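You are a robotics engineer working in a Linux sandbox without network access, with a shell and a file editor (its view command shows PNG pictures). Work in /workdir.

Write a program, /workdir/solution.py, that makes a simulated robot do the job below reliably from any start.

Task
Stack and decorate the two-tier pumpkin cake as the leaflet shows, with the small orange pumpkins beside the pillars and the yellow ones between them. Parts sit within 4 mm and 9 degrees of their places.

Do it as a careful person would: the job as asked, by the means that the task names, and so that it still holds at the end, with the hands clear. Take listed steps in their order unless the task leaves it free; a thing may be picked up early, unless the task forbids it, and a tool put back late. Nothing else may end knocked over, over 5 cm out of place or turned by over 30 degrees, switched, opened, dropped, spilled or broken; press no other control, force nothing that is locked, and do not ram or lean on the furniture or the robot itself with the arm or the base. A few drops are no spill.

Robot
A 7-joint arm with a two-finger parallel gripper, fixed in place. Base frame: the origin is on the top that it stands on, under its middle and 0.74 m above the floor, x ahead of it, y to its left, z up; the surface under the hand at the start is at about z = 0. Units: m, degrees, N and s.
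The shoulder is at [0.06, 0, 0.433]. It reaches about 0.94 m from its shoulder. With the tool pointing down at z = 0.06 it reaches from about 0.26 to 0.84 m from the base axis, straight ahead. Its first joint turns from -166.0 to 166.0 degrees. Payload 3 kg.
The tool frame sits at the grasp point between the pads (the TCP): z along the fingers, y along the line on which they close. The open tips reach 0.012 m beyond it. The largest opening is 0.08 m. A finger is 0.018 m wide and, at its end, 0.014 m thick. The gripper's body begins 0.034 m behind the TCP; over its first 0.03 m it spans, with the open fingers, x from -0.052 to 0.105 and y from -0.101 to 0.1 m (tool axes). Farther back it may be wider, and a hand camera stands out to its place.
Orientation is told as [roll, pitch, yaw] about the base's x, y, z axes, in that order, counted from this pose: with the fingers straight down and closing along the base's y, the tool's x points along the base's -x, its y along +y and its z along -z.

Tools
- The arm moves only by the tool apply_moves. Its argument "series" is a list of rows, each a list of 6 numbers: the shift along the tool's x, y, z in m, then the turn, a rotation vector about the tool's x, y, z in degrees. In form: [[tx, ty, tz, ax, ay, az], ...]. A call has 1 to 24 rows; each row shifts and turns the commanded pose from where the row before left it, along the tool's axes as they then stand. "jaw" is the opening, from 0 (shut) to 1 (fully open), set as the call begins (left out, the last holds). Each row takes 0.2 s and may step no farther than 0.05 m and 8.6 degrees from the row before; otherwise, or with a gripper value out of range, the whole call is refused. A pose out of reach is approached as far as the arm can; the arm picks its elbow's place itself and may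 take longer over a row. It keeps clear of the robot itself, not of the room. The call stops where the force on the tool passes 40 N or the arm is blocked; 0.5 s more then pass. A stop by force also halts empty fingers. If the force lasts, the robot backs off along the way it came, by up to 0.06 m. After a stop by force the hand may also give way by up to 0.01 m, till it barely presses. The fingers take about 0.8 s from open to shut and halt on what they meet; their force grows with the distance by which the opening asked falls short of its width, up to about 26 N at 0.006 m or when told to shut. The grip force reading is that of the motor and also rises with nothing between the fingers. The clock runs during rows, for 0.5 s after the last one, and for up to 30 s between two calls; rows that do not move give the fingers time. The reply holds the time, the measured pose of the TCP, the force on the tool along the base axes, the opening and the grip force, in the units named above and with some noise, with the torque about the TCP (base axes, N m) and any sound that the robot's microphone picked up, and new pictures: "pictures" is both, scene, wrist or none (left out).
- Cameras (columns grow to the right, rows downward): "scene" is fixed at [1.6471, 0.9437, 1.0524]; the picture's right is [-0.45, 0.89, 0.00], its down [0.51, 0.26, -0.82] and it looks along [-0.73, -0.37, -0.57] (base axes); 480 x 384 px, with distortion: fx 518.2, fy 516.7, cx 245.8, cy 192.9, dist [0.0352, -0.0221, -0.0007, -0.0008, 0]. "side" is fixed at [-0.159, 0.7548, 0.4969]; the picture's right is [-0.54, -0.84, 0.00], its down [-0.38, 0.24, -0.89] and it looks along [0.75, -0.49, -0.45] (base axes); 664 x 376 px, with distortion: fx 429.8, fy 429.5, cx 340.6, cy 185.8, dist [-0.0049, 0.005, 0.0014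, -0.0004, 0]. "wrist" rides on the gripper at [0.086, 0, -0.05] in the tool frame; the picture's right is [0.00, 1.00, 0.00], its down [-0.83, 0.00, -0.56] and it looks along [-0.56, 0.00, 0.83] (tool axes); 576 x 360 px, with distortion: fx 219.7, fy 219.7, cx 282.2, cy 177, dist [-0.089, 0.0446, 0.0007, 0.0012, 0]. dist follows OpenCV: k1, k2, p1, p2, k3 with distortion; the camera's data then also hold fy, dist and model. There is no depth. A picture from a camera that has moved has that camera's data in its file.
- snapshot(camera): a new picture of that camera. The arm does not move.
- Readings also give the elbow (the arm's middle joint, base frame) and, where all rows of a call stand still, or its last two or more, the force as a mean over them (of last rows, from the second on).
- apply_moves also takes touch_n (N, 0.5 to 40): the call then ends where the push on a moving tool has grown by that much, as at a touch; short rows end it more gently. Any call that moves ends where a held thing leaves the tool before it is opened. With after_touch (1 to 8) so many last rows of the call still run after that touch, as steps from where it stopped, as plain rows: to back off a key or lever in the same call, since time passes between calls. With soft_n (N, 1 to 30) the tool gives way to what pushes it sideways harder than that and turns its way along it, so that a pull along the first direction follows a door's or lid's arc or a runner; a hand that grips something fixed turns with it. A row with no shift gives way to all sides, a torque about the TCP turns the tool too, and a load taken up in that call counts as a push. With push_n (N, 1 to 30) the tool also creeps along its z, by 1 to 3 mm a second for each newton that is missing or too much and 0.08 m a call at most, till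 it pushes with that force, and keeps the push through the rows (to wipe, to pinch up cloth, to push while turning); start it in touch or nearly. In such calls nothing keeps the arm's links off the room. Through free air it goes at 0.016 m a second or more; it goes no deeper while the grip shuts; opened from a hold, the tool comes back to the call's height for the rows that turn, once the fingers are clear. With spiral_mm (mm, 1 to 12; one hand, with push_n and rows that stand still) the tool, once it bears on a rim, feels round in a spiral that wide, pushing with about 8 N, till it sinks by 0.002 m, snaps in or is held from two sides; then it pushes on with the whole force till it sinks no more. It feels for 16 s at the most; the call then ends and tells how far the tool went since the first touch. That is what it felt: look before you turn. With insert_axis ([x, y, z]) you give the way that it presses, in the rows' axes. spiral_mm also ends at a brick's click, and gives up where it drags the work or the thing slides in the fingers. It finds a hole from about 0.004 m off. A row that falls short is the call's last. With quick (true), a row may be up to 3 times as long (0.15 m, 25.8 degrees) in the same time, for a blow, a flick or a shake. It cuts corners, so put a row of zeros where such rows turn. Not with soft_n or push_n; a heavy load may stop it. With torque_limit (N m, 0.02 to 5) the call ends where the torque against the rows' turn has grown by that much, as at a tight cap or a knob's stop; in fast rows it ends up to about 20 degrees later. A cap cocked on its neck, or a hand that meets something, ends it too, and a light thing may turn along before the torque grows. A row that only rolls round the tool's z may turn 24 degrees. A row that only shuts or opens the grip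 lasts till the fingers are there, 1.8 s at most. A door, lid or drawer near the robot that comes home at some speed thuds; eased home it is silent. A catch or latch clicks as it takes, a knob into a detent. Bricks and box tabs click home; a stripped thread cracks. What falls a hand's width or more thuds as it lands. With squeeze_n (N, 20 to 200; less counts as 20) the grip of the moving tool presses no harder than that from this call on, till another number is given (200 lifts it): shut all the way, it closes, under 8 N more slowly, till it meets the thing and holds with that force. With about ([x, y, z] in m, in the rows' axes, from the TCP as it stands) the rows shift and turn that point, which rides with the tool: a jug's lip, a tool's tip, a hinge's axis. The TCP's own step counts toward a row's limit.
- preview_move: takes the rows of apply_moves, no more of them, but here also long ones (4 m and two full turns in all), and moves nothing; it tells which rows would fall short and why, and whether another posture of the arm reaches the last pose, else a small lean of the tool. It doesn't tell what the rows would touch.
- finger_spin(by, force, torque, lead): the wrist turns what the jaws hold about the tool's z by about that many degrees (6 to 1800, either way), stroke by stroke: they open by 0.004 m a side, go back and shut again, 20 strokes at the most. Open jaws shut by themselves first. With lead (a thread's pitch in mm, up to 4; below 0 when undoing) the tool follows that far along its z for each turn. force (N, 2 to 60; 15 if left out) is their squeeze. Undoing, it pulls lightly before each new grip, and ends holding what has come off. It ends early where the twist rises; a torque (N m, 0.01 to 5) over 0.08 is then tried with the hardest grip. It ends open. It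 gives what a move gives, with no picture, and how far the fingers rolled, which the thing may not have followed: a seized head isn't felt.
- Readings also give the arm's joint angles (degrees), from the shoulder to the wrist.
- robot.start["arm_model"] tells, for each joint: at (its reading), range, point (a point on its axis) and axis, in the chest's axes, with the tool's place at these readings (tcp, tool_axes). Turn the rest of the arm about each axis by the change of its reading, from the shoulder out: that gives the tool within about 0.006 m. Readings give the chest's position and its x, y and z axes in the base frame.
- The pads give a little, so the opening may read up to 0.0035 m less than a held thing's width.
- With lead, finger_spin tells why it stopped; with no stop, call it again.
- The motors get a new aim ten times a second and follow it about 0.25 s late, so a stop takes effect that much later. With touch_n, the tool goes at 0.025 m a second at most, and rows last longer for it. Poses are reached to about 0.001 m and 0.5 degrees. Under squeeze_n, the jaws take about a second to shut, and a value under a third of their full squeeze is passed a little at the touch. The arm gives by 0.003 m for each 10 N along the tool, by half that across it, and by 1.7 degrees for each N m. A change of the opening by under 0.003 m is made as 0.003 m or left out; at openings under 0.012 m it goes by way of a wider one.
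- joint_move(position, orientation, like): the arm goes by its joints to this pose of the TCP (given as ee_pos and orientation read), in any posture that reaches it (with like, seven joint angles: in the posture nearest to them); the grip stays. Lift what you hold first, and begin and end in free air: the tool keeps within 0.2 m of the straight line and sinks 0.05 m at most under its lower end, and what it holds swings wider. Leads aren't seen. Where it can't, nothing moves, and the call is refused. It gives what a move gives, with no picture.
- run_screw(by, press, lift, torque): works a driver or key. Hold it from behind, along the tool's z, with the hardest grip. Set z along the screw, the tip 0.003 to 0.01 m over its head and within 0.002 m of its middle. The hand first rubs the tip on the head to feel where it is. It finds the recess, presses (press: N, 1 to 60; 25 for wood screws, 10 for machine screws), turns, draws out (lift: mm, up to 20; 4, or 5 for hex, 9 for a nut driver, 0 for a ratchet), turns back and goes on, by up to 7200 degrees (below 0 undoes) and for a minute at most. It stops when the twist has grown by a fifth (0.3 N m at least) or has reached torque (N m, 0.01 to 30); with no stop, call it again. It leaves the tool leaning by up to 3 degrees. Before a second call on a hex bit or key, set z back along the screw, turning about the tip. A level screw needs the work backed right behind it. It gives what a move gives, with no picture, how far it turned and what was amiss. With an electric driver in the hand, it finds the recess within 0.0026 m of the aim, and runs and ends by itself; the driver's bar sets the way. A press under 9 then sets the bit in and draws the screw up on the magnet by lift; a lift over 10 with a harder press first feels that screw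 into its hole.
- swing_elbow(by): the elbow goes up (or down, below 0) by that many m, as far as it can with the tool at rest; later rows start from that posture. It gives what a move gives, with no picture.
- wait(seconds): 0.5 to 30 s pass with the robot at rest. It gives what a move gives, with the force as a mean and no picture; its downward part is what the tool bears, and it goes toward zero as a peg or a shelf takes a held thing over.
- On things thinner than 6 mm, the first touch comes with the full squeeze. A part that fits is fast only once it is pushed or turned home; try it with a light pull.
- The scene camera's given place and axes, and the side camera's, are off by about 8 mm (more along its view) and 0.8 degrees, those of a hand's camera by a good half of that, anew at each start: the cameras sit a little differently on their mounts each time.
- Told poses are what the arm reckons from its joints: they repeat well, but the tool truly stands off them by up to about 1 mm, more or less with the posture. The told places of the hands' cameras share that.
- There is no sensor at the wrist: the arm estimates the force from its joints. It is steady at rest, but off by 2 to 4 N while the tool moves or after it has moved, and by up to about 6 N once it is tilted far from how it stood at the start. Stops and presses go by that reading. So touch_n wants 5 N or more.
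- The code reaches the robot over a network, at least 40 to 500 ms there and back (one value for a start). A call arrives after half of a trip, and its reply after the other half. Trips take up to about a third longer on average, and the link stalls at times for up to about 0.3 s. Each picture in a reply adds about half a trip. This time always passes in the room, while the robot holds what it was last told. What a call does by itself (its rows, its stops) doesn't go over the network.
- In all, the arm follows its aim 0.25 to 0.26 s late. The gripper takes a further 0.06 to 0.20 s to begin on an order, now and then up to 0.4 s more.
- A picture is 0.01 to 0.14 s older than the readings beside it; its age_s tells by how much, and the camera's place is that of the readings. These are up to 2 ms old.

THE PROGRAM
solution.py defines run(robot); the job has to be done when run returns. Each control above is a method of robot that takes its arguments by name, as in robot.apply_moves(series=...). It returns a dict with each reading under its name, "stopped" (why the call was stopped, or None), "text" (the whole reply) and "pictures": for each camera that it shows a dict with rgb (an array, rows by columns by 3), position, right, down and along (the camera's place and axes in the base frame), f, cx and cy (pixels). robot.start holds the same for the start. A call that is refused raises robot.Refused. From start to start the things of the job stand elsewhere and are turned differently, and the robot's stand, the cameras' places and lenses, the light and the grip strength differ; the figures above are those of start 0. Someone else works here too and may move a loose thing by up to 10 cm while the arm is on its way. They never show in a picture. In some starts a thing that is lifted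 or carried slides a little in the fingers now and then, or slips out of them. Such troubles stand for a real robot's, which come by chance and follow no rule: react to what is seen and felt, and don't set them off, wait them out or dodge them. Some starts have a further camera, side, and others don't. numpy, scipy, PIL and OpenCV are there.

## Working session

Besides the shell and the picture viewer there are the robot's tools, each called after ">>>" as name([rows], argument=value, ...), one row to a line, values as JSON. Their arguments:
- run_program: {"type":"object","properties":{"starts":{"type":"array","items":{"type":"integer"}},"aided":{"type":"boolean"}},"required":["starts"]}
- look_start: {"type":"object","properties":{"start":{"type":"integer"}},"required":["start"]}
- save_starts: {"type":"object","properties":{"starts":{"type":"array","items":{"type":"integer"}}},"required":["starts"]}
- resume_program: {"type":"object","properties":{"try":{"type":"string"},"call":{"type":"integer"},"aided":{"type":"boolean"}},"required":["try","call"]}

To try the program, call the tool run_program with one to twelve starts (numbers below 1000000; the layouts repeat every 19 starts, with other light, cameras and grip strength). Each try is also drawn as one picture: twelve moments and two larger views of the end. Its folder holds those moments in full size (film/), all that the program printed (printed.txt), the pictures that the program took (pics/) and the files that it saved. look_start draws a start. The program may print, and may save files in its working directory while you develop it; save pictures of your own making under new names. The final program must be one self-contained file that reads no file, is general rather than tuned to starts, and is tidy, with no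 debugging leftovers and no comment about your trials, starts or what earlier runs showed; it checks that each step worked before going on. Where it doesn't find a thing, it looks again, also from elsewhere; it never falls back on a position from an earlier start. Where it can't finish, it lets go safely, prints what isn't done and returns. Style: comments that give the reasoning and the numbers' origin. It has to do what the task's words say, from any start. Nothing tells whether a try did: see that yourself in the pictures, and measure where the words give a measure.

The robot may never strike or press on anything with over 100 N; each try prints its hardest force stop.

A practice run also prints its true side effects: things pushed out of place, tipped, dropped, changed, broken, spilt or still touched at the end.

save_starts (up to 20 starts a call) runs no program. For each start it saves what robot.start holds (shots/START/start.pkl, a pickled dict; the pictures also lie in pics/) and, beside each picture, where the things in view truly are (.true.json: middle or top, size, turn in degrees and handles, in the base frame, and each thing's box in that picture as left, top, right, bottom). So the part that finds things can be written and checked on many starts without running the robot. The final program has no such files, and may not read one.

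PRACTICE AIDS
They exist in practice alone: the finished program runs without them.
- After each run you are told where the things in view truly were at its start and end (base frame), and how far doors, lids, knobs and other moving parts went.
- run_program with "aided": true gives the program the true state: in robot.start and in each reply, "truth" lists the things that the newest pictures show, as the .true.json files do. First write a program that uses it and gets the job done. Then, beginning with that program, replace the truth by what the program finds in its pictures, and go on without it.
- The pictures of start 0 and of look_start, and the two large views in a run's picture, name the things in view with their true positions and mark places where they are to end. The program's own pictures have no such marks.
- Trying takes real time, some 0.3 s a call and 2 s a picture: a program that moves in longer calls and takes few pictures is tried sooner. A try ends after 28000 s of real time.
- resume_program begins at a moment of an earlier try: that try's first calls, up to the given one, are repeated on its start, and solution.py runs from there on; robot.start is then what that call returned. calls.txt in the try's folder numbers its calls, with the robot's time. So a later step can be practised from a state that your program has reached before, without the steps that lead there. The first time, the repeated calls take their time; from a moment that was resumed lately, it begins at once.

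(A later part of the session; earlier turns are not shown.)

```bash
cd /workdir; cat src/p0_kit.py; ls runs/218_start298 | grep state; tail -20 runs/218_start298/printed.txt | cut -c1-250
```

```text
# ----------------------------------------------------------------------------------- the kit

BOARD_TOP = 0.012
CAKE_TOP, CAKE_RADIUS = 0.078, 0.103                  # the large tier, with its piped edge
GOLD_TOP, GOLD_RADIUS = 0.004, 0.122                  # the card under it
PILLAR_RING, PUMPKIN_RING = 0.045, 0.081              # the circles that its holes lie on
PILLAR_HOLE, PICK_HOLE, PILLAR_MOUTH, STICK_HOLE = 0.0082, 0.0029, 0.005, 0.0045    # radii
PILLAR_TOP = 0.127
PEDESTAL_TOP, PEDESTAL_RADIUS = 0.052, 0.03
PLATE_RADIUS, PLATE_THICKNESS = 0.068, 0.004          # the small tier's plate, with three pegs 12 mm long
TIER_RADIUS, TIER_HEIGHT = 0.047, 0.054               # the small tier, from the plate's underside
TIER_TOP = PILLAR_TOP + TIER_HEIGHT
SPONGE_HEIGHTS = (0.013, 0.024, 0.026, 0.028, 0.030, 0.042, 0.044)
CREAM_EDGES = ((0.016, 1), (0.0214, -1), (0.0333, 1), (0.0387, -1))     # height; +1: the cream is above
TIER_BOARD = ((-0.115, -0.1), (0.185, 0.1))           # corners, from the pedestal, x toward the pillars
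LEAFLET_SIZE, LEAFLET_LEAN, LEAFLET_TOP = np.array([0.42, 0.308]), 30.5, 0.27    # the tallest thing
# Behind the leaflet's lower edge: the front and the underside of a wall shelf, and the wall.
SHELF, WALL = (0.18, 0.68), (0.33, 0.0)

# A part that stands upright in a holder and goes upright into a hole. foot, top, holder (its rim)
# and grip (the TCP) are heights while it is in the holder; `sunk` is how deep it goes into its hole.
# The grip is deep, with pad to spare if the part slides in it. Leans: pillars stand at the edge of
# the reach, so the fingers point outward; for pumpkins the hand leans away from the pillars and the
# camera looks down on the hole; the stick stands close under the robot's plate and is taken almost
# from the side, with the pads' front half (`short`).
Kind = namedtuple('Kind', 'name radius foot top holder grip short sunk opening leans')
PILLAR = Kind('pillar', 0.008, 0.012, 0.127, 0.027, 0.113, 0.0, 0.066, 0.036, (15, 25, 35))
ORANGE = Kind('orange pumpkin', 0.0125, 0.014, 0.058, 0.034, 0.046, 0.0, 0.020, 0.040, (-15, -22))
YELLOW = ORANGE._replace(name='yellow pumpkin')
LARGE = Kind('large pumpkin', 0.022, 0.014, 0.068, 0.034, 0.052, 0.0, 0.020, 0.060, (-15, -25, -35))
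STICK = Kind('cinnamon stick', 0.004, 0.012, 0.052, 0.027, 0.041, 0.004, 0.014, 0.020, (-40, -48, -55, -62))
RODS = (PILLAR, STICK)              # alike at both ends
HOLES = {PILLAR: PILLAR_HOLE, ORANGE: PICK_HOLE, YELLOW: PICK_HOLE, LARGE: PICK_HOLE, STICK: STICK_HOLE}
ON_PICK, ON_FLANK, ON_STEM = 66, 90, 136        # the tilts at which a fallen pumpkin comes to rest

# A hole in the large tier: the part that it takes, its circle and its azimuth from a pillar's hole.
Place = namedtuple('Place', 'kind ring angle')
PLACES = [Place(kind, ring, angle + offset)
          for kind, ring, offset in ((PILLAR, PILLAR_RING, 0), (ORANGE, PUMPKIN_RING, 0), (YELLOW, PUMPKIN_RING, 60))
          for angle in (0, 120, 240)]
TOPPINGS = [Place(LARGE, 0, 0), Place(STICK, 0, 0)]     # on the small tier, one in the other

Pose = namedtuple('Pose', 'middle yaw')


def seated_top(kind, height):
    """The height of a part's top when it stands in a hole whose rim is at `height`."""
    return height - kind.sunk + kind.top - kind.foot


class Disc(Pose):
    """The large tier; yaw is the azimuth of a pillar's hole."""

    def hole(self, place):
        return at_height(self.middle + place.ring * heading(self.yaw + place.angle), CAKE_TOP)

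state000_survey.txt
state016_add_part.txt
state024_set_in.txt
state049_add_part.txt
state057_set_in.txt
state086_add_part.txt
state094_set_in.txt
state121_add_part.txt
state130_set_in.txt
state157_add_part.txt
state165_set_in.txt
state192_add_part.txt
state200_set_in.txt
state228_add_part.txt
state238_set_in.txt
state264_add_part.txt
state272_set_in.txt
state296_add_part.txt
state304_set_in.txt
state305_add_part.txt
state322_set_in.txt
state353_stack_tier.txt
state355_take_tier.txt
state399_sight_held_tier.txt
state401_sight_held_tier.txt
state403_sight_held_tier.txt
state405_sight_held_tier.txt
state414_sight_held_tier.txt
state430_add_part.txt
state440_set_in.txt
state441_add_part.txt
state486_add_part.txt
state514_add_part.txt
state542_add_part.txt
state566_add_part.txt
state592_add_part.txt
state609_set_in.txt
TROUBLE come_over the yellow pumpkin is not in the fingers
TROUBLE come_over the large pumpkin is not in the fingers
TROUBLE pick_up the large pumpkin could not be taken the right way round
TROUBLE pick_up the large pumpkin could not be taken the right way round
TROUBLE pick_up the large pumpkin could not be taken the right way round
TROUBLE pick_up the large pumpkin could not be taken the right way round
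TROUBLE pick_up the large pumpkin could not be taken the right way round
TROUBLE set_in the large pumpkin stuck in its hole
Stopped: the large pumpkin stuck in its hole. Not done: large pumpkin, cinnamon stick
```

View /workdir/runs/218_start298/film.png

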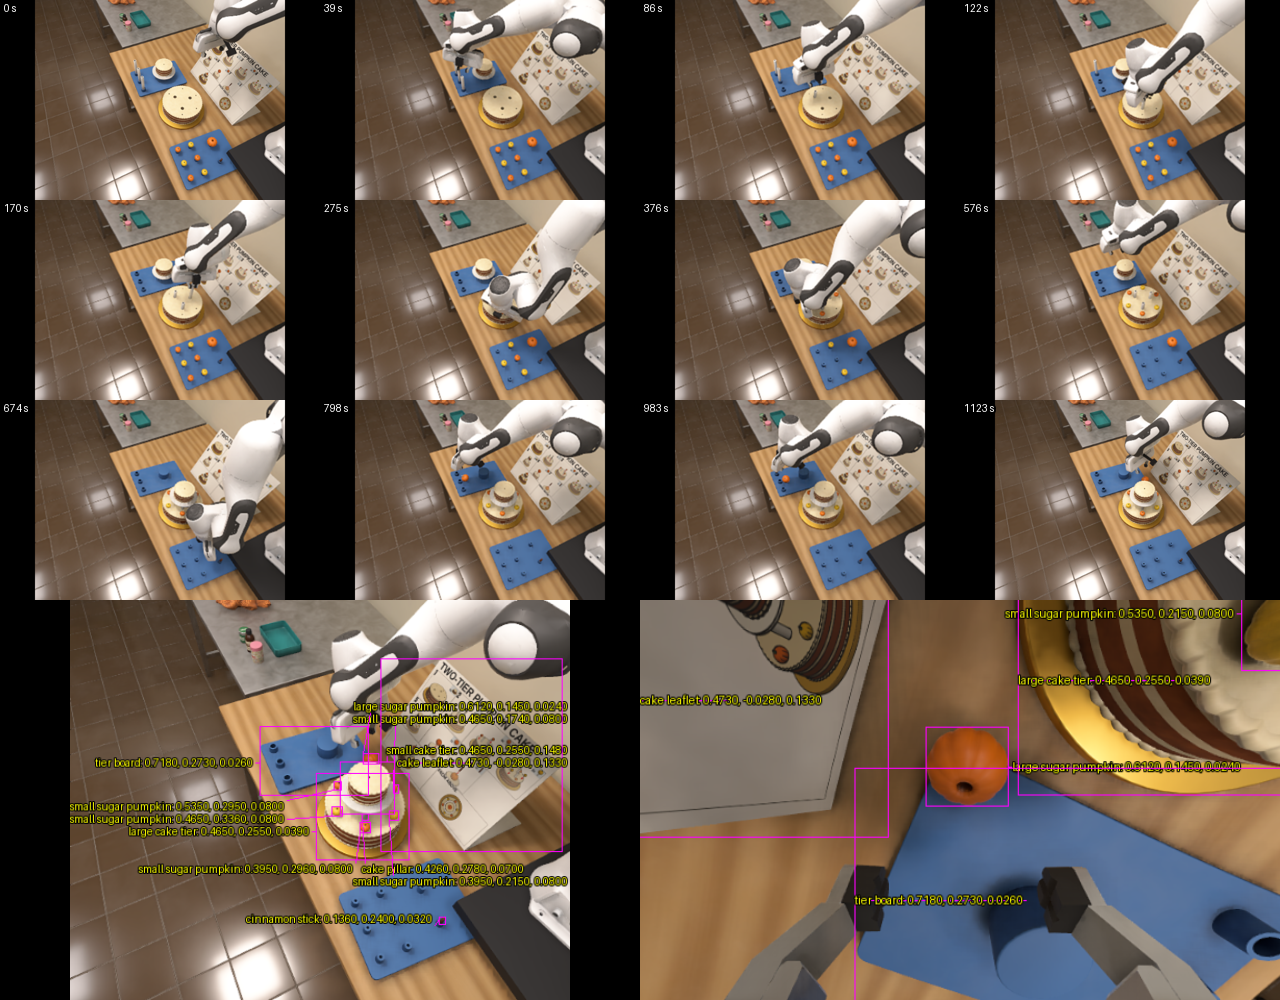

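```bash
cd /workdir; awk '$1>=700' runs/218_start298/all.txt | grep -v "apply_moves\|joint_move\|snapshot\|preview" | cut -c1-200 | head -90; cat dev/debug.py | head -150
```

```text
# ---- development wrapper (not part of the final program)
import pickle, sys, time, traceback, warnings
np.set_printoptions(suppress=True, precision=1, linewidth=200)
QUIET = False; _log = open('log.txt', 'w'); _all = open('all.txt', 'w'); _S = dict(n=0, calls=0, job=None, truth={})
def L(*a):
    j = _S['job']; print('%5.0f c%d' % (j.arm.reply['clock'], _S['calls']), *a, file=_log, flush=True)
class _Counted:
    def __init__(s, r): s._r = r; s.start = r.start; s.Refused = r.Refused
    def __getattr__(s, n):
        f = getattr(s._r, n)
        def g(**k):
            r = f(**k); _S['calls'] += 1
            if n != 'snapshot': print(_S['calls'], n[:5], len(k.get('series', [])), 'jaw %.4f' % (k['jaw'] * .08) if 'jaw' in k else '', r['clock'], r['ee_pos'], r['orientation'], r['contact_force'], r['grip_width'], r['grip_force'], (r.get('stopped') or '')[:40], [round(a) for a in r['joint angles']], file=_all, flush=True)
            j = _S['job']
            if j and j.table.leaflet and j.table.cake and _S['calls'] > 3 and n != 'snapshot':
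                ob = j.table.obstacles(); b = forearm_balls(*j.planner.kin.forward(np.array(r['joint angles']))[2:]); gg = (ob.gap(b), ob.room_gap(b))
                if gg[0] < 0.003 or gg[1] < -0.005: L('   TIGHT', n[:5], np.round(np.array(gg) * 1e3), r['joint angles'])
            if r.get('stopped'): L('   STOP', n, r['stopped'][:70], r.get('contact_force'))
            for key in ('sound', 'sounds'):
                if r.get(key): L('   SOUND', r[key])
            return r
        return g
_pic = Arm.picture
def _picture(self):
    pic = _pic(self); f = sys._getframe(1); names = []
    while f: names.append(f.f_code.co_name); f = f.f_back
    tag = [n for n in names if n not in ('view', 'look_at', 'w', '<genexpr>', '<lambda>', '<listcomp>')][0].replace('_', '')
    j = _S['job']; d = dict(pic); del d['rgb']
    d.update(ee_pos=self.p, R=self.R, truth=self.reply.get('truth'), w=self.width, tag=tag, mount=j.mount, png=cv2.imencode('.png', pic['rgb'])[1],
             held=j.held and ((j.held.kind.name, j.held.tip, j.held.axis) if isinstance(j.held, Grip) else tuple(j.held)))
    pickle.dump(d, open(f"s{_S['n']:03d}_{tag}.pkl", 'wb')); _S['n'] += 1; _S['now'] = d['truth'] or []
    for t in _S['now']:
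        if t['name'] in ('large cake tier', 'cake leaflet', 'tier board', 'decoration board', 'small cake tier'):
            o = _S['truth'].get(t['name']); _S['truth'][t['name']] = t
            if o and t['name'] != 'small cake tier' and (np.abs(np.array(o['centre']) - t['centre']).max() > 0.0015 or abs(wrap(o['yaw'] - t['yaw'])) > 1.5):
                L('   CHANGE', t['name'], o['centre'], o['yaw'], '->', t['centre'], t['yaw'])
    return pic
Arm.picture = _picture
_NM = {'pillar': 'cake pillar', 'orange pumpkin': 'small sugar pumpkin', 'yellow pumpkin': 'small sugar pumpkin', 'large pumpkin': 'large sugar pumpkin', 'cinnamon stick': 'cinnamon stick'}
def _near(kind, p):
    c = [t for t in _S.get('now', []) if t['name'] == _NM[kind.name]]
    return min(c, key=lambda t: np.linalg.norm(np.array(t['centre']) - p)) if c else None
def _inhand(j):
    g = j.held; k = g.kind; m = j.arm.p + j.arm.R @ (g.tip + g.axis * (k.top - k.foot) / 2); t = _near(k, m)
    return t and (j.arm.R.T @ (t['centre'] - m) * 1e3, t['tilt'])
def _lying(k, f):
    m = f.tip + f.axis * (k.top - k.foot) / 2; t = _near(k, m)
    return t and (m * 1e3, 'err', (t['centre'] - m) * 1e3, 'tilt', round(np.degrees(np.arccos(f.axis[2]))), t['tilt'], 'share', round(f.share, 2))
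def _tier(j):
    t = _S['truth'].get('small cake tier'); return t and (t['centre'], t['yaw'], t['tilt'])
def _placed(j, r, place):
    h = j.table.cake.hole(place) if place.ring else at_height(j.table.cake.middle, 0.2); t = _near(place.kind, h)
    return t and ((t['centre'] - h)[:2] * 1e3, t['foot_top_z'], t['tilt'])
_after = dict(
    glance=lambda j, r: (j.table.cake, j.table.leaflet), overview=lambda j, r: (j.table.cake.middle * 1e3, j.table.leaflet.middle * 1e3, [len(p) for p in j.table.patches]),
    calibrate=lambda j, r: (j.mount * 1e3, j.table.cake.middle * 1e3, round(j.table.cake.yaw, 1)), locate_cake=lambda j, r: (j.table.cake.middle * 1e3, round(j.table.cake.yaw, 1)),
    look_at_boards=lambda j, r: ([k.name for k in j.missing()], len(j.table.waiting), j.table.tier is not None, 'pics', _S['n']),
    pick=lambda j, r, k: (k.name, j.arm.width, np.round(j.arm.q)), come_over=lambda j, r, p: (_inhand(j), 'slid', (j.held.tip - j.origin.note.tip) * 1e3, (j.held.axis - j.origin.note.axis) * 57.3), enters=lambda j, r, *a: r or None or 'MISS',
    find_fallen=lambda j, r, k: (k.name, _lying(k, r[0])), pick_up=lambda j, r, k: (j.arm.width, round(lean_of(j.held.axis)), j.held.tip * 1e3), confirm=lambda j, r, p: '', check_holders=lambda j, r, k: (j.lost_at is None, len(j.table.waiting)), add_part=lambda j, r, p: True, survey=lambda j, r: True,
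    set_in=_placed, measure_tier=lambda j, r: ((j.table.tier - j.table.board.middle) * 1e3, round(j.table.board.yaw, 1), _tier(j)),
    sight_held_tier=lambda j, r: (j.held.middle * 1e3, j.held.axis * 57.3, round(j.held.offset), j.arm.width, j.arm.squeeze, _tier(j), np.round(j.arm.q)),
    sandwich_force=lambda j, r: (j.sandwich, j.arm.width, round(r, 1)), return_tier=lambda j, r: '', stack_tier=lambda j, r: _tier(j), put_back=lambda j, r: '', back_off=lambda j, r: '')
def _wrap(name, after):
    f = getattr(Job, name)
    def w(self, *a, **k):
        try: r = f(self, *a, **k)
        except Exception as e:
            if not getattr(e, 'told', 0):
                e.told = 1; L('TROUBLE in', name, e, 'pic', _S['n'] - 1); QUIET or print("TROUBLE", name, str(e)[:60])
                if not isinstance(e, Trouble): print('EXCEPTION'); L(traceback.format_exc())
            raise
        try: s = after(self, r, *a)
        except Exception as e: s = repr(e)
        if s is not True or name == 'check_holder': L(name, *(s if isinstance(s, tuple) else [s]))
        return r
    setattr(Job, name, w)
for _n, _a in _after.items():
    if hasattr(Job, _n): _wrap(_n, _a)
def run(robot):
    _S['job'] = job = Job(_Counted(robot)); t0 = time.process_time()
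    job.run(); L('END cpu %.0f' % (time.process_time() - t0))
for _n in ('PILLAR', 'ORANGE', 'YELLOW', 'LARGE', 'STICK'): _S[globals()[_n].name] = _n
Kind.__repr__ = lambda k: _S[k.name]
def _save(name):
    f = getattr(Job, name)
    def w(self, *a):
        with np.printoptions(precision=7, threshold=99999, suppress=True):
            open(f"state{_S['calls']:03d}_{name}.txt", 'w').write(repr(dict(table=vars(self.table), mount=self.mount, calibrated=self.calibrated, held=self.held, origin=self.origin and self.origin._replace(balls=[np.array([[0, 0, 0, 0.]])] * 5), lost_at=self.lost_at, strength=self.strength)))
        return f(self, *a)
    setattr(Job, name, w)
for _n in ('add_part', 'stack_tier', 'take_tier', 'set_in', 'survey', 'sight_held_tier'): _save(_n)
def restore(robot, text):
    _S['job'] = job = Job(_Counted(robot)); s = eval(text, dict(globals(), array=np.array))
    vars(job.table).update(s.pop('table')); vars(job).update(s); return job
def tr(robot, name='small cake tier'):
    for c in ('wrist', 'scene'):
        o = [t for t in robot.snapshot(camera=c)['truth'] if t['name'] == name]
        if o: return o[0]
```

```bash
cd /workdir; grep -h "find_fallen large" runs/*/log.txt | cut -c1-200 | sed 's/.*tilt//' | awk '{print $2,$3}' | tr '\n' ' '; echo; grep -l "find_fallen large" runs/*/log.txt | tr '\n' ' '; sed -n 1,253p src/p2_plan.py
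```

```text
83, 84, 54, 55, 179, 180, 163, 148, 180, 180, 155, 147, 155, 147, 84, 84, 
runs/202_start233/log.txt runs/209_start271/log.txt runs/218_start298/log.txt 
# ---------------------------------------------------------------------------- keeping clear

def shell(low, high, radius=0.0, pitch=0.012):
    """Balls (x, y, z, radius) over the faces of a box."""
    ticks = [np.linspace(a, b, int(np.ceil((b - a) / pitch)) + 1) for a, b in zip(low, high)]
    grid = np.stack(np.meshgrid(*ticks), axis=-1).reshape(-1, 3)
    grid = grid[(np.isclose(grid, low) | np.isclose(grid, high)).any(axis=1)]
    return np.c_[grid, np.full(len(grid), radius)]


# The hand in the tool's axes, from the robot's data and its pictures.
HAND = np.vstack([
    shell([-0.012, -0.092, -0.094], [0.012, 0.092, -0.046], 0.010, 0.016),      # body, front
    shell([-0.020, -0.092, -0.094], [0.020, 0.092, -0.070], 0.011, 0.020),      # body, back
    shell([-0.048, -0.016, -0.075], [-0.030, 0.016, -0.039], 0.004, 0.018),     # box opposite the camera
    shell([0.030, -0.004, -0.076], [0.074, 0.004, -0.054], 0.005),              # camera's bracket
    shell([0.076, -0.013, -0.078], [0.104, 0.013, -0.042], 0.004, 0.014),       # camera
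    [[0, 0, z, 0.047] for z in (-0.125, -0.15, -0.18, -0.21, -0.245)],          # flange and wrist
    [[-0.035, -0.035, -0.127, 0.026], [-0.05, -0.05, -0.125, 0.026]],           # the wrist's bump
    [[0, y, -0.112, 0.012] for y in (0.05, 0.07, 0.09)]])                       # cable
FINGER = np.vstack([shell([-0.008, 0.001, -0.006], [0.008, 0.013, 0.011], 0.001, 0.006),
                    shell([-0.0085, 0.009, -0.018], [0.0085, 0.017, -0.012], 0.002, 0.009),
                    shell([-0.0085, 0.012, -0.034], [0.0085, 0.024, -0.025], 0.002, 0.009)])

# The black plate that carries the robot overhangs the table; its post stands at the back left.
STAND = (np.array([-0.022, 0.0475, 0.0845]), np.eye(3), np.array([0.168, 0.1675, 0.0155]))
STAND_POST = (-0.15, 0.17, 0.04, 0.0, 1.0)
TRUNK = (0.06, 0.0, 0.09, 0.0, 0.49)        # the robot itself, up to its shoulder


def hand_balls(opening):
    finger = FINGER + [0, opening / 2, 0, 0]
    return np.vstack([HAND, finger, finger * [1, -1, 1, 1]])


def posed(balls, p, R):
    return np.c_[balls[:, :3] @ R.T + p, balls[:, 3]]


def forearm_balls(points, axes):
    """The wrist joints, the plate along the forearm's side, the forearm and the elbow."""
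    wrist, along, side = points[4], axes[4], axes[5]
    elbow = points[3] + (wrist - points[3]) @ axes[3] * axes[3]
    balls = [(0, 0, 0.055), (0, 0.04, 0.056), (0, 0.078, 0.055), (0.05, 0.09, 0.04), (0.1, 0.08, 0.04),
             (0.15, 0.06, 0.045), (0.19, 0.02, 0.06), (0.24, 0, 0.06), (0.3, 0, 0.06)]
    return np.array([[*(wrist - back * along + out * side), r] for back, out, r in balls]
                    + [[*(wrist + 0.045 * unit(points[6] - wrist)), 0.055]]
                    + [[*(elbow + out * axes[3]), 0.065] for out in (-0.05, 0.05)])


def box_gap(balls, middle, axes, half):
    out = np.abs((balls[:, :3] - middle) @ axes) - half
    return (np.linalg.norm(out.clip(0), axis=1) + out.max(axis=1).clip(None, 0) - balls[:, 3]).min()


def drum_gap(balls, drums):
    (x, y, z, r), (cx, cy, radius, bottom, top) = balls.T[:, :, None], drums.T
    side, above = np.hypot(x - cx, y - cy) - radius, np.maximum(z - top, bottom - z)
    return (np.hypot(side.clip(0), above.clip(0)) + np.maximum(side, above).clip(None, 0) - r).min(initial=1.0)


class Obstacles:
    """Upright drums (x, y, radius, bottom, top) and boxes (middle, axes, half sizes) over a floor.

    The boxes of the `room` are kept apart, as the arm may start right beside them.
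    """

    def __init__(self, drums=(), boxes=(), floor=0.0, room=()):
        self.drums = np.array([STAND_POST, TRUNK, *drums], float)
        self.boxes, self.floor, self.room = [STAND, *boxes], floor, room

    def gap(self, balls):
        """The many flat drums that make up a board are only tried against the balls near the ground."""
        lowest, flat = balls[:, 2] - balls[:, 3], self.drums[:, 4] <= BOARD_TOP
        return min(drum_gap(balls, self.drums[~flat]), drum_gap(balls[lowest < 3 * BOARD_TOP], self.drums[flat]),
                   lowest.min() - self.floor, *(box_gap(balls, *box) for box in self.boxes))

    def room_gap(self, balls):
        return min((box_gap(balls, *box) for box in self.room), default=1.0)

    def gap_along(self, way, least=-1.0):
        """The least gap at the way's poses; it is not followed further once under `least`."""
        gap = np.inf
        for (p, R), balls in zip(way.poses, way.balls):
            gap = min(gap, self.gap(posed(balls, p, R)))
            if gap < least:
                break
        return gap


# One way of doing something: the tool's poses on it and the balls that ride with the tool at each.
Way = namedtuple('Way', 'cost poses balls note q', defaults=(None, None))


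class Planner:
    """Chooses among ways by their room to spare, and finds joint paths between them."""

    AMPLE = 0.012       # more room than this is no better: places are known to a few mm
    UPRIGHT = -10       # the shoulder leans farther back than this only where nothing else will do

    def __init__(self, arm):
        self.arm, self.kin = arm, Kinematics(arm.robot.start)

    def sound(self, q):
        """The room behind the robot is unseen, so the elbow stays over the base or ahead of it."""
        return q is not None and self.kin.margin(q) > 4 and q[1] > -25 and abs(q[2]) < 35

    def posture(self, p, R, seed=None):
        for start in self.kin.seeds(p, R) if seed is None else [seed]:
            q = self.kin.inverse(p, R, start)
            if self.sound(q):
                return q
        return None

    def arm_gap(self, q, obstacles):
        balls = forearm_balls(*self.kin.forward(q)[2:])
        return min(obstacles.gap(balls), obstacles.room_gap(balls))

    def best(self, ways, obstacles, least=0.001):
        """The cheapest way in reach, with its first posture; None if there is none."""
        best = None
        for way in sorted(ways, key=lambda w: w.cost):
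            if best and way.cost >= best.cost:
                break
            gap = min(self.AMPLE, obstacles.gap_along(way, least))
            way = way._replace(cost=way.cost + 2 * (1 - gap / self.AMPLE) ** 2)
            if gap < least or best and way.cost >= best.cost:
                continue
            postures = []
            for p, R in way.poses:
                q = self.posture(p, R, postures[-1] if postures else None)
                if q is None or self.arm_gap(q, obstacles) < least + 0.003:
                    break
                postures.append(q)
            else:
                cramped = max(0.0, 1 - min(map(self.kin.margin, postures)) / 20)
                room = min(self.arm_gap(q, obstacles) for q in postures)
                cost = (way.cost + 0.5 * cramped ** 2 + 2 * max(0.0, 1 - room / (2 * self.AMPLE)) ** 2
                        + np.abs(postures[0] - self.arm.q).max() / 1500 + abs(postures[0][2]) / 150
                        + max(0.0, 20 - min(abs(q[5]) for q in postures)) / 100
                        + max(0.0, self.UPRIGHT - min(q[1] for q in postures)))
                if not best or cost < best.cost:
                    best = way._replace(cost=cost, q=postures[0])
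        return best

    def gaps_at(self, q, balls, obstacles):
        """To the things and to the room."""
        p, R, points, axes = self.kin.forward(q)
        balls = np.vstack([posed(balls, p, R), forearm_balls(points, axes)])
        return np.array([obstacles.gap(balls), obstacles.room_gap(balls)])

    def leg_is_free(self, qa, qb, balls, obstacles, spare):
        """Joints move evenly; `spare` room is asked for, or nearly as much as the ends have.

        The room's boxes are generous, so a leg that has to be tight may come 2 cm closer to them.
        """
        ends = np.minimum(*(self.gaps_at(q, balls, obstacles) for q in (qa, qb)))
        need = np.minimum(spare, ends - [0.002, 0.022 - spare])
        steps = np.linspace(qa, qb, int(np.abs(qb - qa).max() / 3) + 6)
        return all((self.gaps_at(q, balls, obstacles) >= need).all() for q in steps[1:-1])

    def is_free(self, stops, balls, obstacles, spare):
        postures = [self.arm.q] + [stop[2] for stop in stops]
        return all(self.leg_is_free(a, b, balls, obstacles, spare) for a, b in zip(postures, postures[1:]))

    def route(self, p, R, q, balls, obstacles, spare):
        """Stops on the way to a pose, or None: direct if free, else over ever higher points above both ends.

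        Where the elbow has no headroom for those, it only rises a little from the lower end. Last
        of all it also goes by a pose high over the table, where the wrist has room to turn.
        """
        arm = self.arm

        def raised(place, tool, posture, z):
            outward = heading(azimuth_of(place))
            for shift in [out * outward for out in (0.0, 0.05, 0.1, -0.05)] + [-0.12 * tool[:, 2]]:
                via = at_height(place + shift, z)
                lifted = self.posture(via, tool, posture) if z > place[2] + 0.01 else None
                if (lifted is not None and lifted[1] > self.UPRIGHT
                        and self.gaps_at(lifted, balls, obstacles).min() > 0.75 * spare
                        and self.leg_is_free(posture, lifted, balls, obstacles, spare)):
                    return [(via, tool, lifted)]
            return []

        aloft = np.array([(arm.q[0] + q[0]) / 2, 10, 0, 100, 0, 70, (arm.q[6] + q[6]) / 2])
        low, top = sorted([arm.p[2], p[2]])
        for between in ([], [(*self.kin.forward(aloft)[:2], aloft)]):
            for z in (0.0, top, top + 0.04, top + 0.08, top + 0.13, top + 0.19, low + 0.06, low + 0.12):
                stops = raised(arm.p, arm.R, arm.q, z) + between + raised(p, R, q, z) + [(p, R, q)]
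                if self.is_free(stops, balls, obstacles, spare):
                    return stops
        return None

    def low_route(self, p, R, q, balls, obstacles, spare=0.016):
        """Stops on the straight line, no higher than the things under it ask for, or None.

        It is meant for pumpkins: one that slips from high up bounces and rolls off the table.
        """
        arm = self.arm
        legs = int(max(apart(p, arm.p) / 0.04, np.abs(q - arm.q).max() / 25)) + 1
        places, seeds = np.linspace(arm.p, p, 4 * legs + 1), np.linspace(arm.q, q, 4 * legs + 1)
        tools, heights = [self.kin.forward(seed)[1] for seed in seeds], np.arange(min(arm.p[2], p[2]), 0.4, 0.005)
        free = [next((z for z in heights if obstacles.gap(posed(balls, at_height(place, z), tool)) > spare), 1.0)
                for place, tool in zip(places, tools)]
        # Each stop is high enough for both of its legs, and the way has a single hump.
        levels = [max(free[max(0, i - 4):i + 5]) for i in range(0, len(free), 4)]
        levels = np.minimum(np.maximum.accumulate(levels), np.maximum.accumulate(levels[::-1])[::-1])
        stops = [(at_height(place, z), tool, self.posture(at_height(place, z), tool, seed))
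                 for place, z, tool, seed in zip(places[::4], levels, tools[::4], seeds[::4])]
        stops = stops[int(levels[0] < arm.p[2] + 0.002):len(stops) - int(levels[-1] < p[2] + 0.002)] + [(p, R, q)]
        if all(stop[2] is not None and stop[2][1] > self.UPRIGHT for stop in stops):
            return stops if self.is_free(stops, balls, obstacles, spare - 0.004) else None
        return None

    def roomiest_route(self, way, balls, obstacles):
        for spare in (0.02, 0.012, 0.006):
            stops = self.route(*way.poses[0], way.q, balls, obstacles, spare)
            if stops:
                return stops
        raise Trouble('there is no free path for the arm')

    def swing(self, p, R, q, splits=2):
        """A joint move that the robot refuses as too wide is made in halves."""
        try:
            return self.arm.swing(p, R, q)
        except self.arm.robot.Refused as refusal:
            if not splits:
                raise Trouble(f'the arm refused a move ({refusal})')
        half = (self.arm.q + q) / 2
        return self.swing(*self.kin.forward(half)[:2], half, splits - 1) or self.swing(p, R, q, splits - 1)

    def creep(self, p, R, q):
        """In joint moves of 5 cm, which stay near 0.1 m/s: a part that slips from a fast hand flies off the table.

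        Rows would be as slow, but let the elbow drift off the path that was checked.
        """
        count = int(max(np.linalg.norm(p - self.arm.p) / 0.05, np.abs(q - self.arm.q).max() / 25)) + 1
        for step in np.linspace(self.arm.q, q, count + 1)[1:-1]:
            stopped = self.swing(*self.kin.forward(step)[:2], step)
            if stopped:
                return stopped
        return self.swing(p, R, q)

    def travel(self, way, obstacles, balls, laden, low):
        """Goes to the way's first pose; returns why it was stopped, or None."""
        stops = low and self.low_route(*way.poses[0], way.q, balls, obstacles)
        for stop in stops or self.roomiest_route(way, balls, obstacles):
            stopped = self.creep(*stop) if laden else self.swing(*stop)
            if stopped:
                return stopped
        return None
```

```bash
cd /workdir; cat > dev/t9.py <<'EOF'
import sys,re,numpy as np
from scipy.spatial.transform import Rotation
R0=np.diag([-1,1,-1.])
for l in open(sys.argv[1]):
    n=int(l.split()[0])
    if n<int(sys.argv[2]) or n>int(sys.argv[3]): continue
    if 'jaw' not in l: continue
    b=re.findall(r'\[([^\]]*)\]',l); p=np.array(eval(b[0])); o=eval(b[1])
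    R=Rotation.from_euler('xyz',o,degrees=True).as_matrix()@R0
    print(n,l.split()[4],(p*1e3).round(),'lean',round(np.degrees(np.arctan2(-R[2,0],-R[2,2]))),'az',round(np.degrees(np.arctan2(-R[1,0],-R[0,0]))),l.split(']')[3].split('[')[0][:14])
EOF
python3 dev/t9.py runs/218_start298/all.txt 452 660; grep -n "def leaning" -A8 src/p1_arm.py; grep -n "def find_lying" -B2 -A75 src/p3_see.py | head -150
```

```text
453 0.0600 [154. 294. 152.] lean -1 az 60  0.0603 0.1  
457 0.0535 [144. 280.  32.] lean -24 az 124  0.0525 0.0  
458 0.0470 [144. 280.  32.] lean -24 az 124  0.0473 0.1  
459 0.0000 [144. 280.  31.] lean -24 az 124  0.0429 18.9  
484 0.0600 [738. 330.  38.] lean 19 az 120  0.0601 0.1  
495 0.0600 [724. 348. 153.] lean 9 az 30  0.0601 0.1  
499 0.0535 [730. 352.  30.] lean -18 az -93  0.0551 0.0  
500 0.0470 [730. 352.  30.] lean -18 az -93  0.0471 0.2  
501 0.0000 [730. 352.  30.] lean -18 az -93  0.0434 17.7  
512 0.0600 [658. 150.  35.] lean 9 az 20  0.0603 0.0  
523 0.0600 [671. 156. 153.] lean 9 az 15  0.0603 0.0  
527 0.0535 [677. 157.  34.] lean 0 az -1  0.0554 0.0  
528 0.0470 [677. 157.  34.] lean 0 az -1  0.0473 0.1  
529 0.0000 [677. 157.  34.] lean 0 az -1  0.0434 18.0  
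540 0.0600 [658. 350.  39.] lean -44 az 120  0.0603 0.3  
551 0.0600 [666. 322. 153.] lean 9 az 30  0.0603 0.1  
555 0.0535 [675. 324.  30.] lean -6 az 116  0.0525 0.0  
556 0.0470 [675. 324.  30.] lean -6 az 116  0.0473 0.0  
557 0.0000 [675. 324.  30.] lean -6 az 116  0.0429 18.1  
564 0.0600 [738. 330.  35.] lean 13 az 120  0.0601 0.0  
575 0.0600 [714. 349. 153.] lean 9 az 30  0.0601 0.1  
579 0.0535 [721. 352.  31.] lean 30 az 123  0.0538 0.5  
580 0.0470 [720. 352.  31.] lean 30 az 123  0.046 0.1  
581 0.0000 [721. 352.  31.] lean 30 az 123  0.0429 18.1  
590 0.0600 [658. 350.  35.] lean -45 az 120  0.0598 0.1  
601 0.0600 [655. 346. 153.] lean 9 az 30  0.0598 0.1  
605 0.0535 [662. 346.  34.] lean -36 az -54  0.0549 0.0  
606 0.0470 [662. 346.  34.] lean -36 az -54  0.0468 0.1  
607 0.0000 [662. 346.  34.] lean -36 az -54  0.0429 18.6  
649 0.0600 [635. 149.  40.] lean -18 az 20  0.0598 0.0  
61:def leaning(yaw, lean):
62-    """Tool axes with level jaws and the fingers tipped by `lean` from straight down toward `yaw`."""
63-    return turned('z', yaw) @ turned('y', -lean) @ FINGERS_DOWN
64-
65-
66-def sideways(azimuth, pitch):
67-    """Tool axes with one finger above the other, coming from `azimuth`, `pitch` below level."""
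68-    out, s, c = heading(azimuth), np.sin(np.radians(pitch)), np.cos(np.radians(pitch))
69-    y, z = c * UP - s * out, -c * out - s * UP
467-
468-
469:def find_lying(view, kind, near, reach, ground):
470-    """Where such a part seems to lie on that height: a list of (middle, yaw)."""
471-    z = ground + kind.radius
472-    if kind in RODS:
473-        pattern, step, turn = rod_pattern(kind, z), 0.001 + kind.radius / 2, 0.3 / (kind.top - kind.foot) * 2
474-    else:
475-        pattern, step, turn = pumpkin_pattern(kind, z, quarters=4), 0.004, 0.0
476-    poses = grid(near, reach, step, np.arange(0, 180, turn or 180))
477-    found = search(view, pattern, poses, step, turn, least=0.9, spacing=0.02, count=12)
478-    return [(at_height(p, z), yaw) for p, yaw, _ in found if pumpkin_kind(view, kind, at_height(p, z)) is kind]
479-
480-
481-def fit_lying(kind, views, middles, yaws):
482-    """The pose of a fallen part from what `find_lying` gave in views from several sides; None if it isn't one."""
483-    rays = [np.eye(3) - np.outer(*[unit(p - view.origin)] * 2) for view, p in zip(views, middles)]
484-    middle = np.linalg.solve(sum(rays), sum(ray @ view.origin for ray, view in zip(rays, views)))
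485-    if kind in RODS:
486-        pivot, tilts = (kind.top - kind.foot) / 2, range(74, 107, 4)
487-    else:
488-        pivot, yaws, tilts = belly(kind)[0] - kind.foot, range(0, 360, 10), (20, 45, ON_PICK, ON_FLANK, ON_STEM, 175)
489-    axes = [turned('yz', [tilt, yaw]) @ UP for tilt in tilts for yaw in yaws]
490-    best, least = None, 0.6
491-    for guess in clearest(views, kind, [(middle - pivot * axis, axis) for axis in axes], 5):
492-        for _ in range(2):      # the outlines of the first fit are nearer to the true ones
493-            guess = fit_part(views, kind, guess, np.cross(UP, guess[1]), pivot, [0.003] * 3 + [0.15] * 2)
494-        if guess.share > least:
495-            best, least = guess, guess.share
496-    return best
497-
498-
499-def on_blue(view, poses):
500-    """The poses that have a blue board around them."""
501-    return poses[match(view, [Term('blue', circle(0.03, BOARD_TOP, 8))], poses) > 0.3]
502-
503-
504-CAKE_PATTERN = [Term('pale', np.vstack([circle(r, CAKE_TOP) for r in (0.06, 0.095)]), circle(0.122, CAKE_TOP, 24)),
505-                Term('vivid', circle(0.115, 0.004, 24), None, 0.3)]     # the gold board shows on the near side
506-CAKE_FROM_ABOVE = [Term('pale', inner, outer, 0.6)      # an edge in each quarter, unlike a corner of the leaflet
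507-                   for inner, outer in zip(*(np.split(circle(r, CAKE_TOP, 24), 4) for r in (0.09, 0.122)))]
508-TIER_PATTERN = [Term('pale', circle(0.03, PEDESTAL_TOP + TIER_HEIGHT, 8)),
509-                Term('pale', circle(0.061, PEDESTAL_TOP + PLATE_THICKNESS, 16), circle(0.08, PEDESTAL_TOP, 16), 0.7),
510-                Term('blue', circle(0.09, 0.03, 16), None, 0.6)]
511-
512-
513-def cake_marks(filled):
514-    """The dark round marks of the large tier: (place, height, radius) of empty holes and pillar mouths."""
515-    return [(p, PILLAR_TOP, PILLAR_MOUTH) if p in filled else (p, CAKE_TOP, HOLES[p.kind])
516-            for p in PLACES if p.kind is PILLAR or p not in filled]
517-
518-
519-def sight_marks(view, cake, filled, reach=0.004):
520-    """Where the picture shows those marks: {place: point}."""
521-    points = {place: find_hole(view, at_height(cake.hole(place), z), radius, reach)
522-              for place, z, radius in cake_marks(filled)}
523-    return {place: point for place, point in points.items() if point is not None}
524-
525-
526-def fit_marks(marks, guess):
527-    """The cake's pose that suits the marks best; one that is over a mm off counts less."""
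528-    def errors(x):
529-        cake = Disc(at_height(x, 0), x[2])
530-        return np.ravel([(cake.hole(place) - point)[:2] / 0.001 for place, point in marks.items()])
531-
532-    x = least_squares(errors, [*guess.middle[:2], guess.yaw], loss='soft_l1').x
533-    return Disc(at_height(x, 0), x[2])
534-
535-
536-def find_cake(view, near, reach, filled):
537-    """The large tier: roughly by its outline, then by its marks and the pumpkins on it."""
538-    unturned = Disc(np.zeros(3), 0.0)
539-    marks = [(at_height(unturned.hole(place), z), radius) for place, z, radius in cake_marks(filled)]
540-    pattern = [Term('shade', np.vstack([p + circle(0.4 * r, 0, round(r / 0.0015)) for p, r in marks]),
541-                    np.vstack([p + circle(r + 0.002, 0, round(r / 0.001)) for p, r in marks]))]
542-    pumpkins = [unturned.hole(place) + 0.01 * UP for place in filled if place.kind is not PILLAR]
543-    if pumpkins:
544-        pattern.append(Term('vivid', np.vstack([p + circle(0.006, 0, 4) for p in pumpkins])))
```

```bash
cd /workdir; ls runs/218_start298/s07*; cat dev/lib.py | head -80; grep -n "^def fit_held" -A48 src/p3_see.py; grep -n "^def belly" -B3 -A110 src/p3_see.py | head -170
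```

```text
runs/218_start298/s070_inspect.pkl
runs/218_start298/s071_fallencandidates.pkl
runs/218_start298/s072_inspect.pkl
runs/218_start298/s073_inspect.pkl
runs/218_start298/s074_inspect.pkl
runs/218_start298/s075_sightheldpart.pkl
runs/218_start298/s076_sightheldpart.pkl
import sys,time,warnings
exec(''.join(open(f'/workdir/src/{n}.py').read() for n in ('p1_arm','p0_kit','p2_plan','p3_see','p4_job')))
from data import *
np.set_printoptions(suppress=True,precision=2,linewidth=200)
def fingers(d):
    f=np.vstack([FINGER,[[x,y,-0.046,0.003] for x in(-0.009,0.009) for y in (0.014,0.03)]])+[0,d['w']/2,0,0.0015]
    return [posed(f*[1,s,1,1],d['ee_pos'],d['R']) for s in (1,-1)]
def V(d,mount=np.zeros(6)): return View(d,mount,fingers(d) if 'w' in d else ())
def T(d,name): return [t for t in d['truth'] if t['name']==name]
M=pickle.load(open('/workdir/dev/mounts.pkl','rb'))
NM={'pillar':'cake pillar','orange pumpkin':'small sugar pumpkin','yellow pumpkin':'small sugar pumpkin','large pumpkin':'large sugar pumpkin','cinnamon stick':'cinnamon stick'}
KIND={k.name:k for k in (PILLAR,ORANGE,YELLOW,LARGE,STICK)}
def patch(d,v,P,r=30,k=3,text=''):
    u=v.pixels(P); im=up(cv2.getRectSubPix(bgr(d),(2*r,2*r),tuple(map(float,u))),k); cv2.drawMarker(im,(r*k,r*k),(0,255,0),0,8,1)
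    cv2.putText(im,text,(2,12),0,0.45,(0,0,255),1); return im
435:def fit_held(view, kind, p, R, tip, axis):
436-    """A part in the hand at (p, R), which took it with that tip and axis (tool axes); None if it isn't made out.
437-
438-    Slid and pitched along the line of sight it looks much the same, so a change has to earn its
439-    place: by a tenth more of the outline for each 15 mm that the tip would have moved.
440-    """
441-    def refined(guess):
442-        return fit_part([view], kind, guess, R[:, 1], -tip @ axis, [0.001, 0.0007, 0.002, 0.01, 0.04])
443-
444-    if kind is PILLAR:
445-        # Before overexposed icing its lower end fades away, and the rest of its outline misleads.
446-        glaring = np.any(view.read('B', view.pixels(p + R @ tip + circle(0.012, 0))) > 250)
447-        end, direction = pillar_ends(view, p, R, tip, axis, glaring)
448-        return PartFit(p + R @ end, R @ direction, 0.0) if glaring else refined((p + R @ end, R @ direction))
449-    slides = np.arange(-0.002, kind.top - kind.grip + 0.012, 0.001)
450-    pitches = np.degrees(0.003 / (kind.top - kind.foot)) * np.arange(-4, 5)
451-    guesses = [(p + R @ turned('y', pitch) @ (tip - slide * axis), R @ turned('y', pitch) @ axis)
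452-               for slide, pitch in itertools.product(slides, pitches)]
453-    fits = map(refined, [(p + R @ tip, R @ axis)] + clearest([view], kind, guesses, 3))
454-    best = max(fits, key=lambda fit: fit.share - np.linalg.norm(fit.tip - p - R @ tip) / 0.15)
455-    return best if best.share > 0.6 else None
456-
457-
458-def rod_pattern(kind, z):
459-    """Lying along x. Nothing here is as rich in blue as a pillar, or as poor in it as the stick."""
460-    half = (kind.top - kind.foot) / 2
461-    spine = np.array([[x * (half - 0.005), 0, z] for x in np.linspace(-1, 1, 8)])
462-    pairs = [(piece, piece + [0, s * (kind.radius + 0.004), 0]) for piece in np.split(spine, 4) for s in (-1, 1)]
463-    pairs += [(spine[:1], spine[:1] - [0.013, 0, 0]), (spine[-1:], spine[-1:] + [0.013, 0, 0])]
464-    if kind is PILLAR:
465-        return [Term('pale', spine)] + [Term('B', on, off, 25.0) for on, off in pairs]
466-    return [Term('red', spine)] + [Term('B', off, on, 25.0) for on, off in pairs]
467-
468-
469-def find_lying(view, kind, near, reach, ground):
470-    """Where such a part seems to lie on that height: a list of (middle, yaw)."""
471-    z = ground + kind.radius
472-    if kind in RODS:
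473-        pattern, step, turn = rod_pattern(kind, z), 0.001 + kind.radius / 2, 0.3 / (kind.top - kind.foot) * 2
474-    else:
475-        pattern, step, turn = pumpkin_pattern(kind, z, quarters=4), 0.004, 0.0
476-    poses = grid(near, reach, step, np.arange(0, 180, turn or 180))
477-    found = search(view, pattern, poses, step, turn, least=0.9, spacing=0.02, count=12)
478-    return [(at_height(p, z), yaw) for p, yaw, _ in found if pumpkin_kind(view, kind, at_height(p, z)) is kind]
479-
480-
481-def fit_lying(kind, views, middles, yaws):
482-    """The pose of a fallen part from what `find_lying` gave in views from several sides; None if it isn't one."""
483-    rays = [np.eye(3) - np.outer(*[unit(p - view.origin)] * 2) for view, p in zip(views, middles)]
246-
247-# ------------------------------------------------------------------------- finding the things
248-
249:def belly(kind):
250-    """The height of a pumpkin's middle in its holder, and half its height without the stem."""
251-    top = kind.top - (0.004 if kind is not LARGE else 0.0)
252-    return (kind.holder + top) / 2, (top - kind.holder) / 2
253-
254-
255-def part_cloud(kind):
256-    """What gives a part's outline, as it stands in its holder, and the map that shows it."""
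257-    if kind is PILLAR:
258-        return 'gloom', circle(PILLAR_MOUTH, kind.top, 72)
259-    if kind is STICK:
260-        return 'cinnamon', np.vstack([circle(kind.radius, z, 48) for z in (kind.holder, kind.top)])
261-    middle, half = belly(kind)
262-    return 'sugar', np.vstack([circle(kind.radius * np.cos(a), middle + half * np.sin(a), 48)
263-                               for a in np.linspace(-1.5, 1.5, 25)])
264-
265-
266-def part_pattern(kind):
267-    if kind is PILLAR:
268-        shaft = np.linspace(0.05, 0.11, 4)
269-        return [Term('shade', circle(0.002, kind.top, 4), circle(0.0065, kind.top, 8)),
270-                Term('pale', circle(0.0065, kind.top, 8), None, 0.6),       # unlike the stick beside the black plate
271-                Term('neutral', along(shaft), along(shaft, (-0.012, 0.012)), 0.6),
272-                Term('blue', circle(0.016, kind.holder - 0.008, 8), None, 0.6)]
273-    if kind is STICK:
274-        return [Term('warm', along((0.038, 0.044, 0.05), (-0.001, 0.001)), across(0.044, 0.011)),
275-                Term('blue', along((0.035, 0.045), (-0.008, 0.008)))]
276-    middle = belly(kind)[0]
277-    return [Term('vivid', across(middle, 0.65 * kind.radius), across(middle, 1.3 * kind.radius))]
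278-
279-
280-def pumpkin_pattern(kind, z, quarters=1):
281-    """On any ground; `z` is the height of its middle. Judged by quarters, it must stand out all round."""
282-    inner, outer = (np.split(across(z, share * kind.radius, 12), quarters) for share in (0.7, 1.3))
283-    return [Term('vivid', across(z, 0.65 * kind.radius))] + [Term('sugar', *pair, 40.0) for pair in zip(inner, outer)]
284-
285-
286-def pumpkin_kind(view, shape, middle):
287-    """Tells the small ones apart by their colour; other kinds stay as they are."""
288-    if shape not in (ORANGE, YELLOW):
289-        return shape
290-    red = view.read('red', view.pixels(middle + np.vstack([circle(0.008, 0.005, 24), circle(0.0105, 0, 24)])))
291-    return ORANGE if np.sum(red > 0.5) > np.sum(red < 0.5) else YELLOW
292-
293-
294-def find_parts(view, kind, poses, count):
295-    """Parts of that shape in their holders; a list of (kind, place)."""
296-    name, cloud = part_cloud(kind)
297-    found = []
298-    for place, _, _ in search(view, part_pattern(kind), poses, 0.003, least=0.75, spacing=0.02, count=count + 2):
299-        shift = fit_body(view, name, cloud + place, LEVEL, 0.003)
300-        if shift is not None and all(apart(place + shift, other) > 0.015 for _, other in found):
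301-            found.append((pumpkin_kind(view, kind, at_height(place + shift, belly(kind)[0])), place + shift))
302-    return found[:count]
303-
304-
305-def find_in_holder(view, kind, spot):
306-    """The place and the axis of the part in that holder, or None.
307-
308-    A pillar that has dropped back into its holder may come to rest on the rim, leaning by 10 degrees.
309-    """
310-    for other, place in find_parts(view, kind, grid(spot, 0.006, 0.003), 1):
311-        if other is kind and apart(place, spot) < 0.006:
312-            return place, UP
313-    if kind is not PILLAR:
314-        return None
315-    foot, shear = at_height(spot, kind.foot), np.tan(np.radians(10))
316-
317-    def sheared(points):
318-        return None if points is None else np.c_[points[:, 0] + shear * (points[:, 2] - kind.foot), points[:, 1:]]
319-
320-    pattern = [Term(name, sheared(inner), sheared(outer), enough) for name, inner, outer, enough in part_pattern(kind)]
321-    for place, yaw, _ in search(view, pattern, grid(spot, 0.003, 0.003, np.arange(0, 360, 8)), 0.003, 8, least=0.7):
322-        mouth = fit_hole(view, at_height(place, kind.top) + shear * (kind.top - kind.foot) * heading(yaw), PILLAR_MOUTH)
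323-        return None if mouth is None else (spot, unit(mouth - foot))
324-    return None
325-
326-
327-def part_pieces(kind):
328-    """The part's convex pieces as (radius, height over its lower end) of circles, measured in pictures.
329-
330-    The body comes first, then the mouth, end face, hole or stem, then a pumpkin's pick.
331-    """
332-    length = kind.top - kind.foot
333-    if kind is PILLAR:
334-        return [[(0.0068, 0.0), (0.0078, 0.003), (0.0078, length)], [(PILLAR_MOUTH, length)]]
335-    if kind is STICK:
336-        return [[(0.0032, 0.0), (0.003, length)], [(0.003, length)]]
337-    middle, half = belly(kind)
338-    body = [((kind.radius + 0.0003) * (1 - abs(s) ** 2.2) ** (1 / 2.2), middle - kind.foot + half * s)
339-            for s in np.sin(np.linspace(-1.5, 1.5, 19))]
340-    crown = [(0.004, length - 0.001)] if kind is LARGE else [(0.002, length - 0.004), (0.0015, length)]
341-    return [body, crown, [(0.001, 0.0), (0.002, 0.002), (0.002, kind.sunk)]]
342-
343-
344-def part_edges(view, kind, tip, frame):
345-    """Points on the visible outlines of the pieces, and their normals in the picture."""
346-    points, normals, body = [], [], None
347-    for piece in part_pieces(kind):
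348-        cloud = tip + np.vstack([circle(radius, height, 36) for radius, height in piece]) @ frame
349-        pixels = view.pixels(cloud).astype(np.float32)
350-        if not np.isfinite(pixels).all():
351-            return None
352-        corners = (pixels @ COMPASS.T).argmax(axis=0)
353-        edges = list(zip(cloud[corners], COMPASS))
354-        for a, b in zip(corners, np.roll(corners, -1)):         # long straight sides, a point in 10 pixels
355-            side = pixels[b] - pixels[a]
356-            edges += [(point, unit(side[::-1] * [1, -1]))
357-                      for point in np.linspace(cloud[a], cloud[b], int(np.hypot(*side) / 10) + 1)[1:-1]]
358-        in_front = piece[0][1] > kind.sunk and (view.origin - cloud[0]) @ frame[2] > 0
359-        for point, normal in edges:
```

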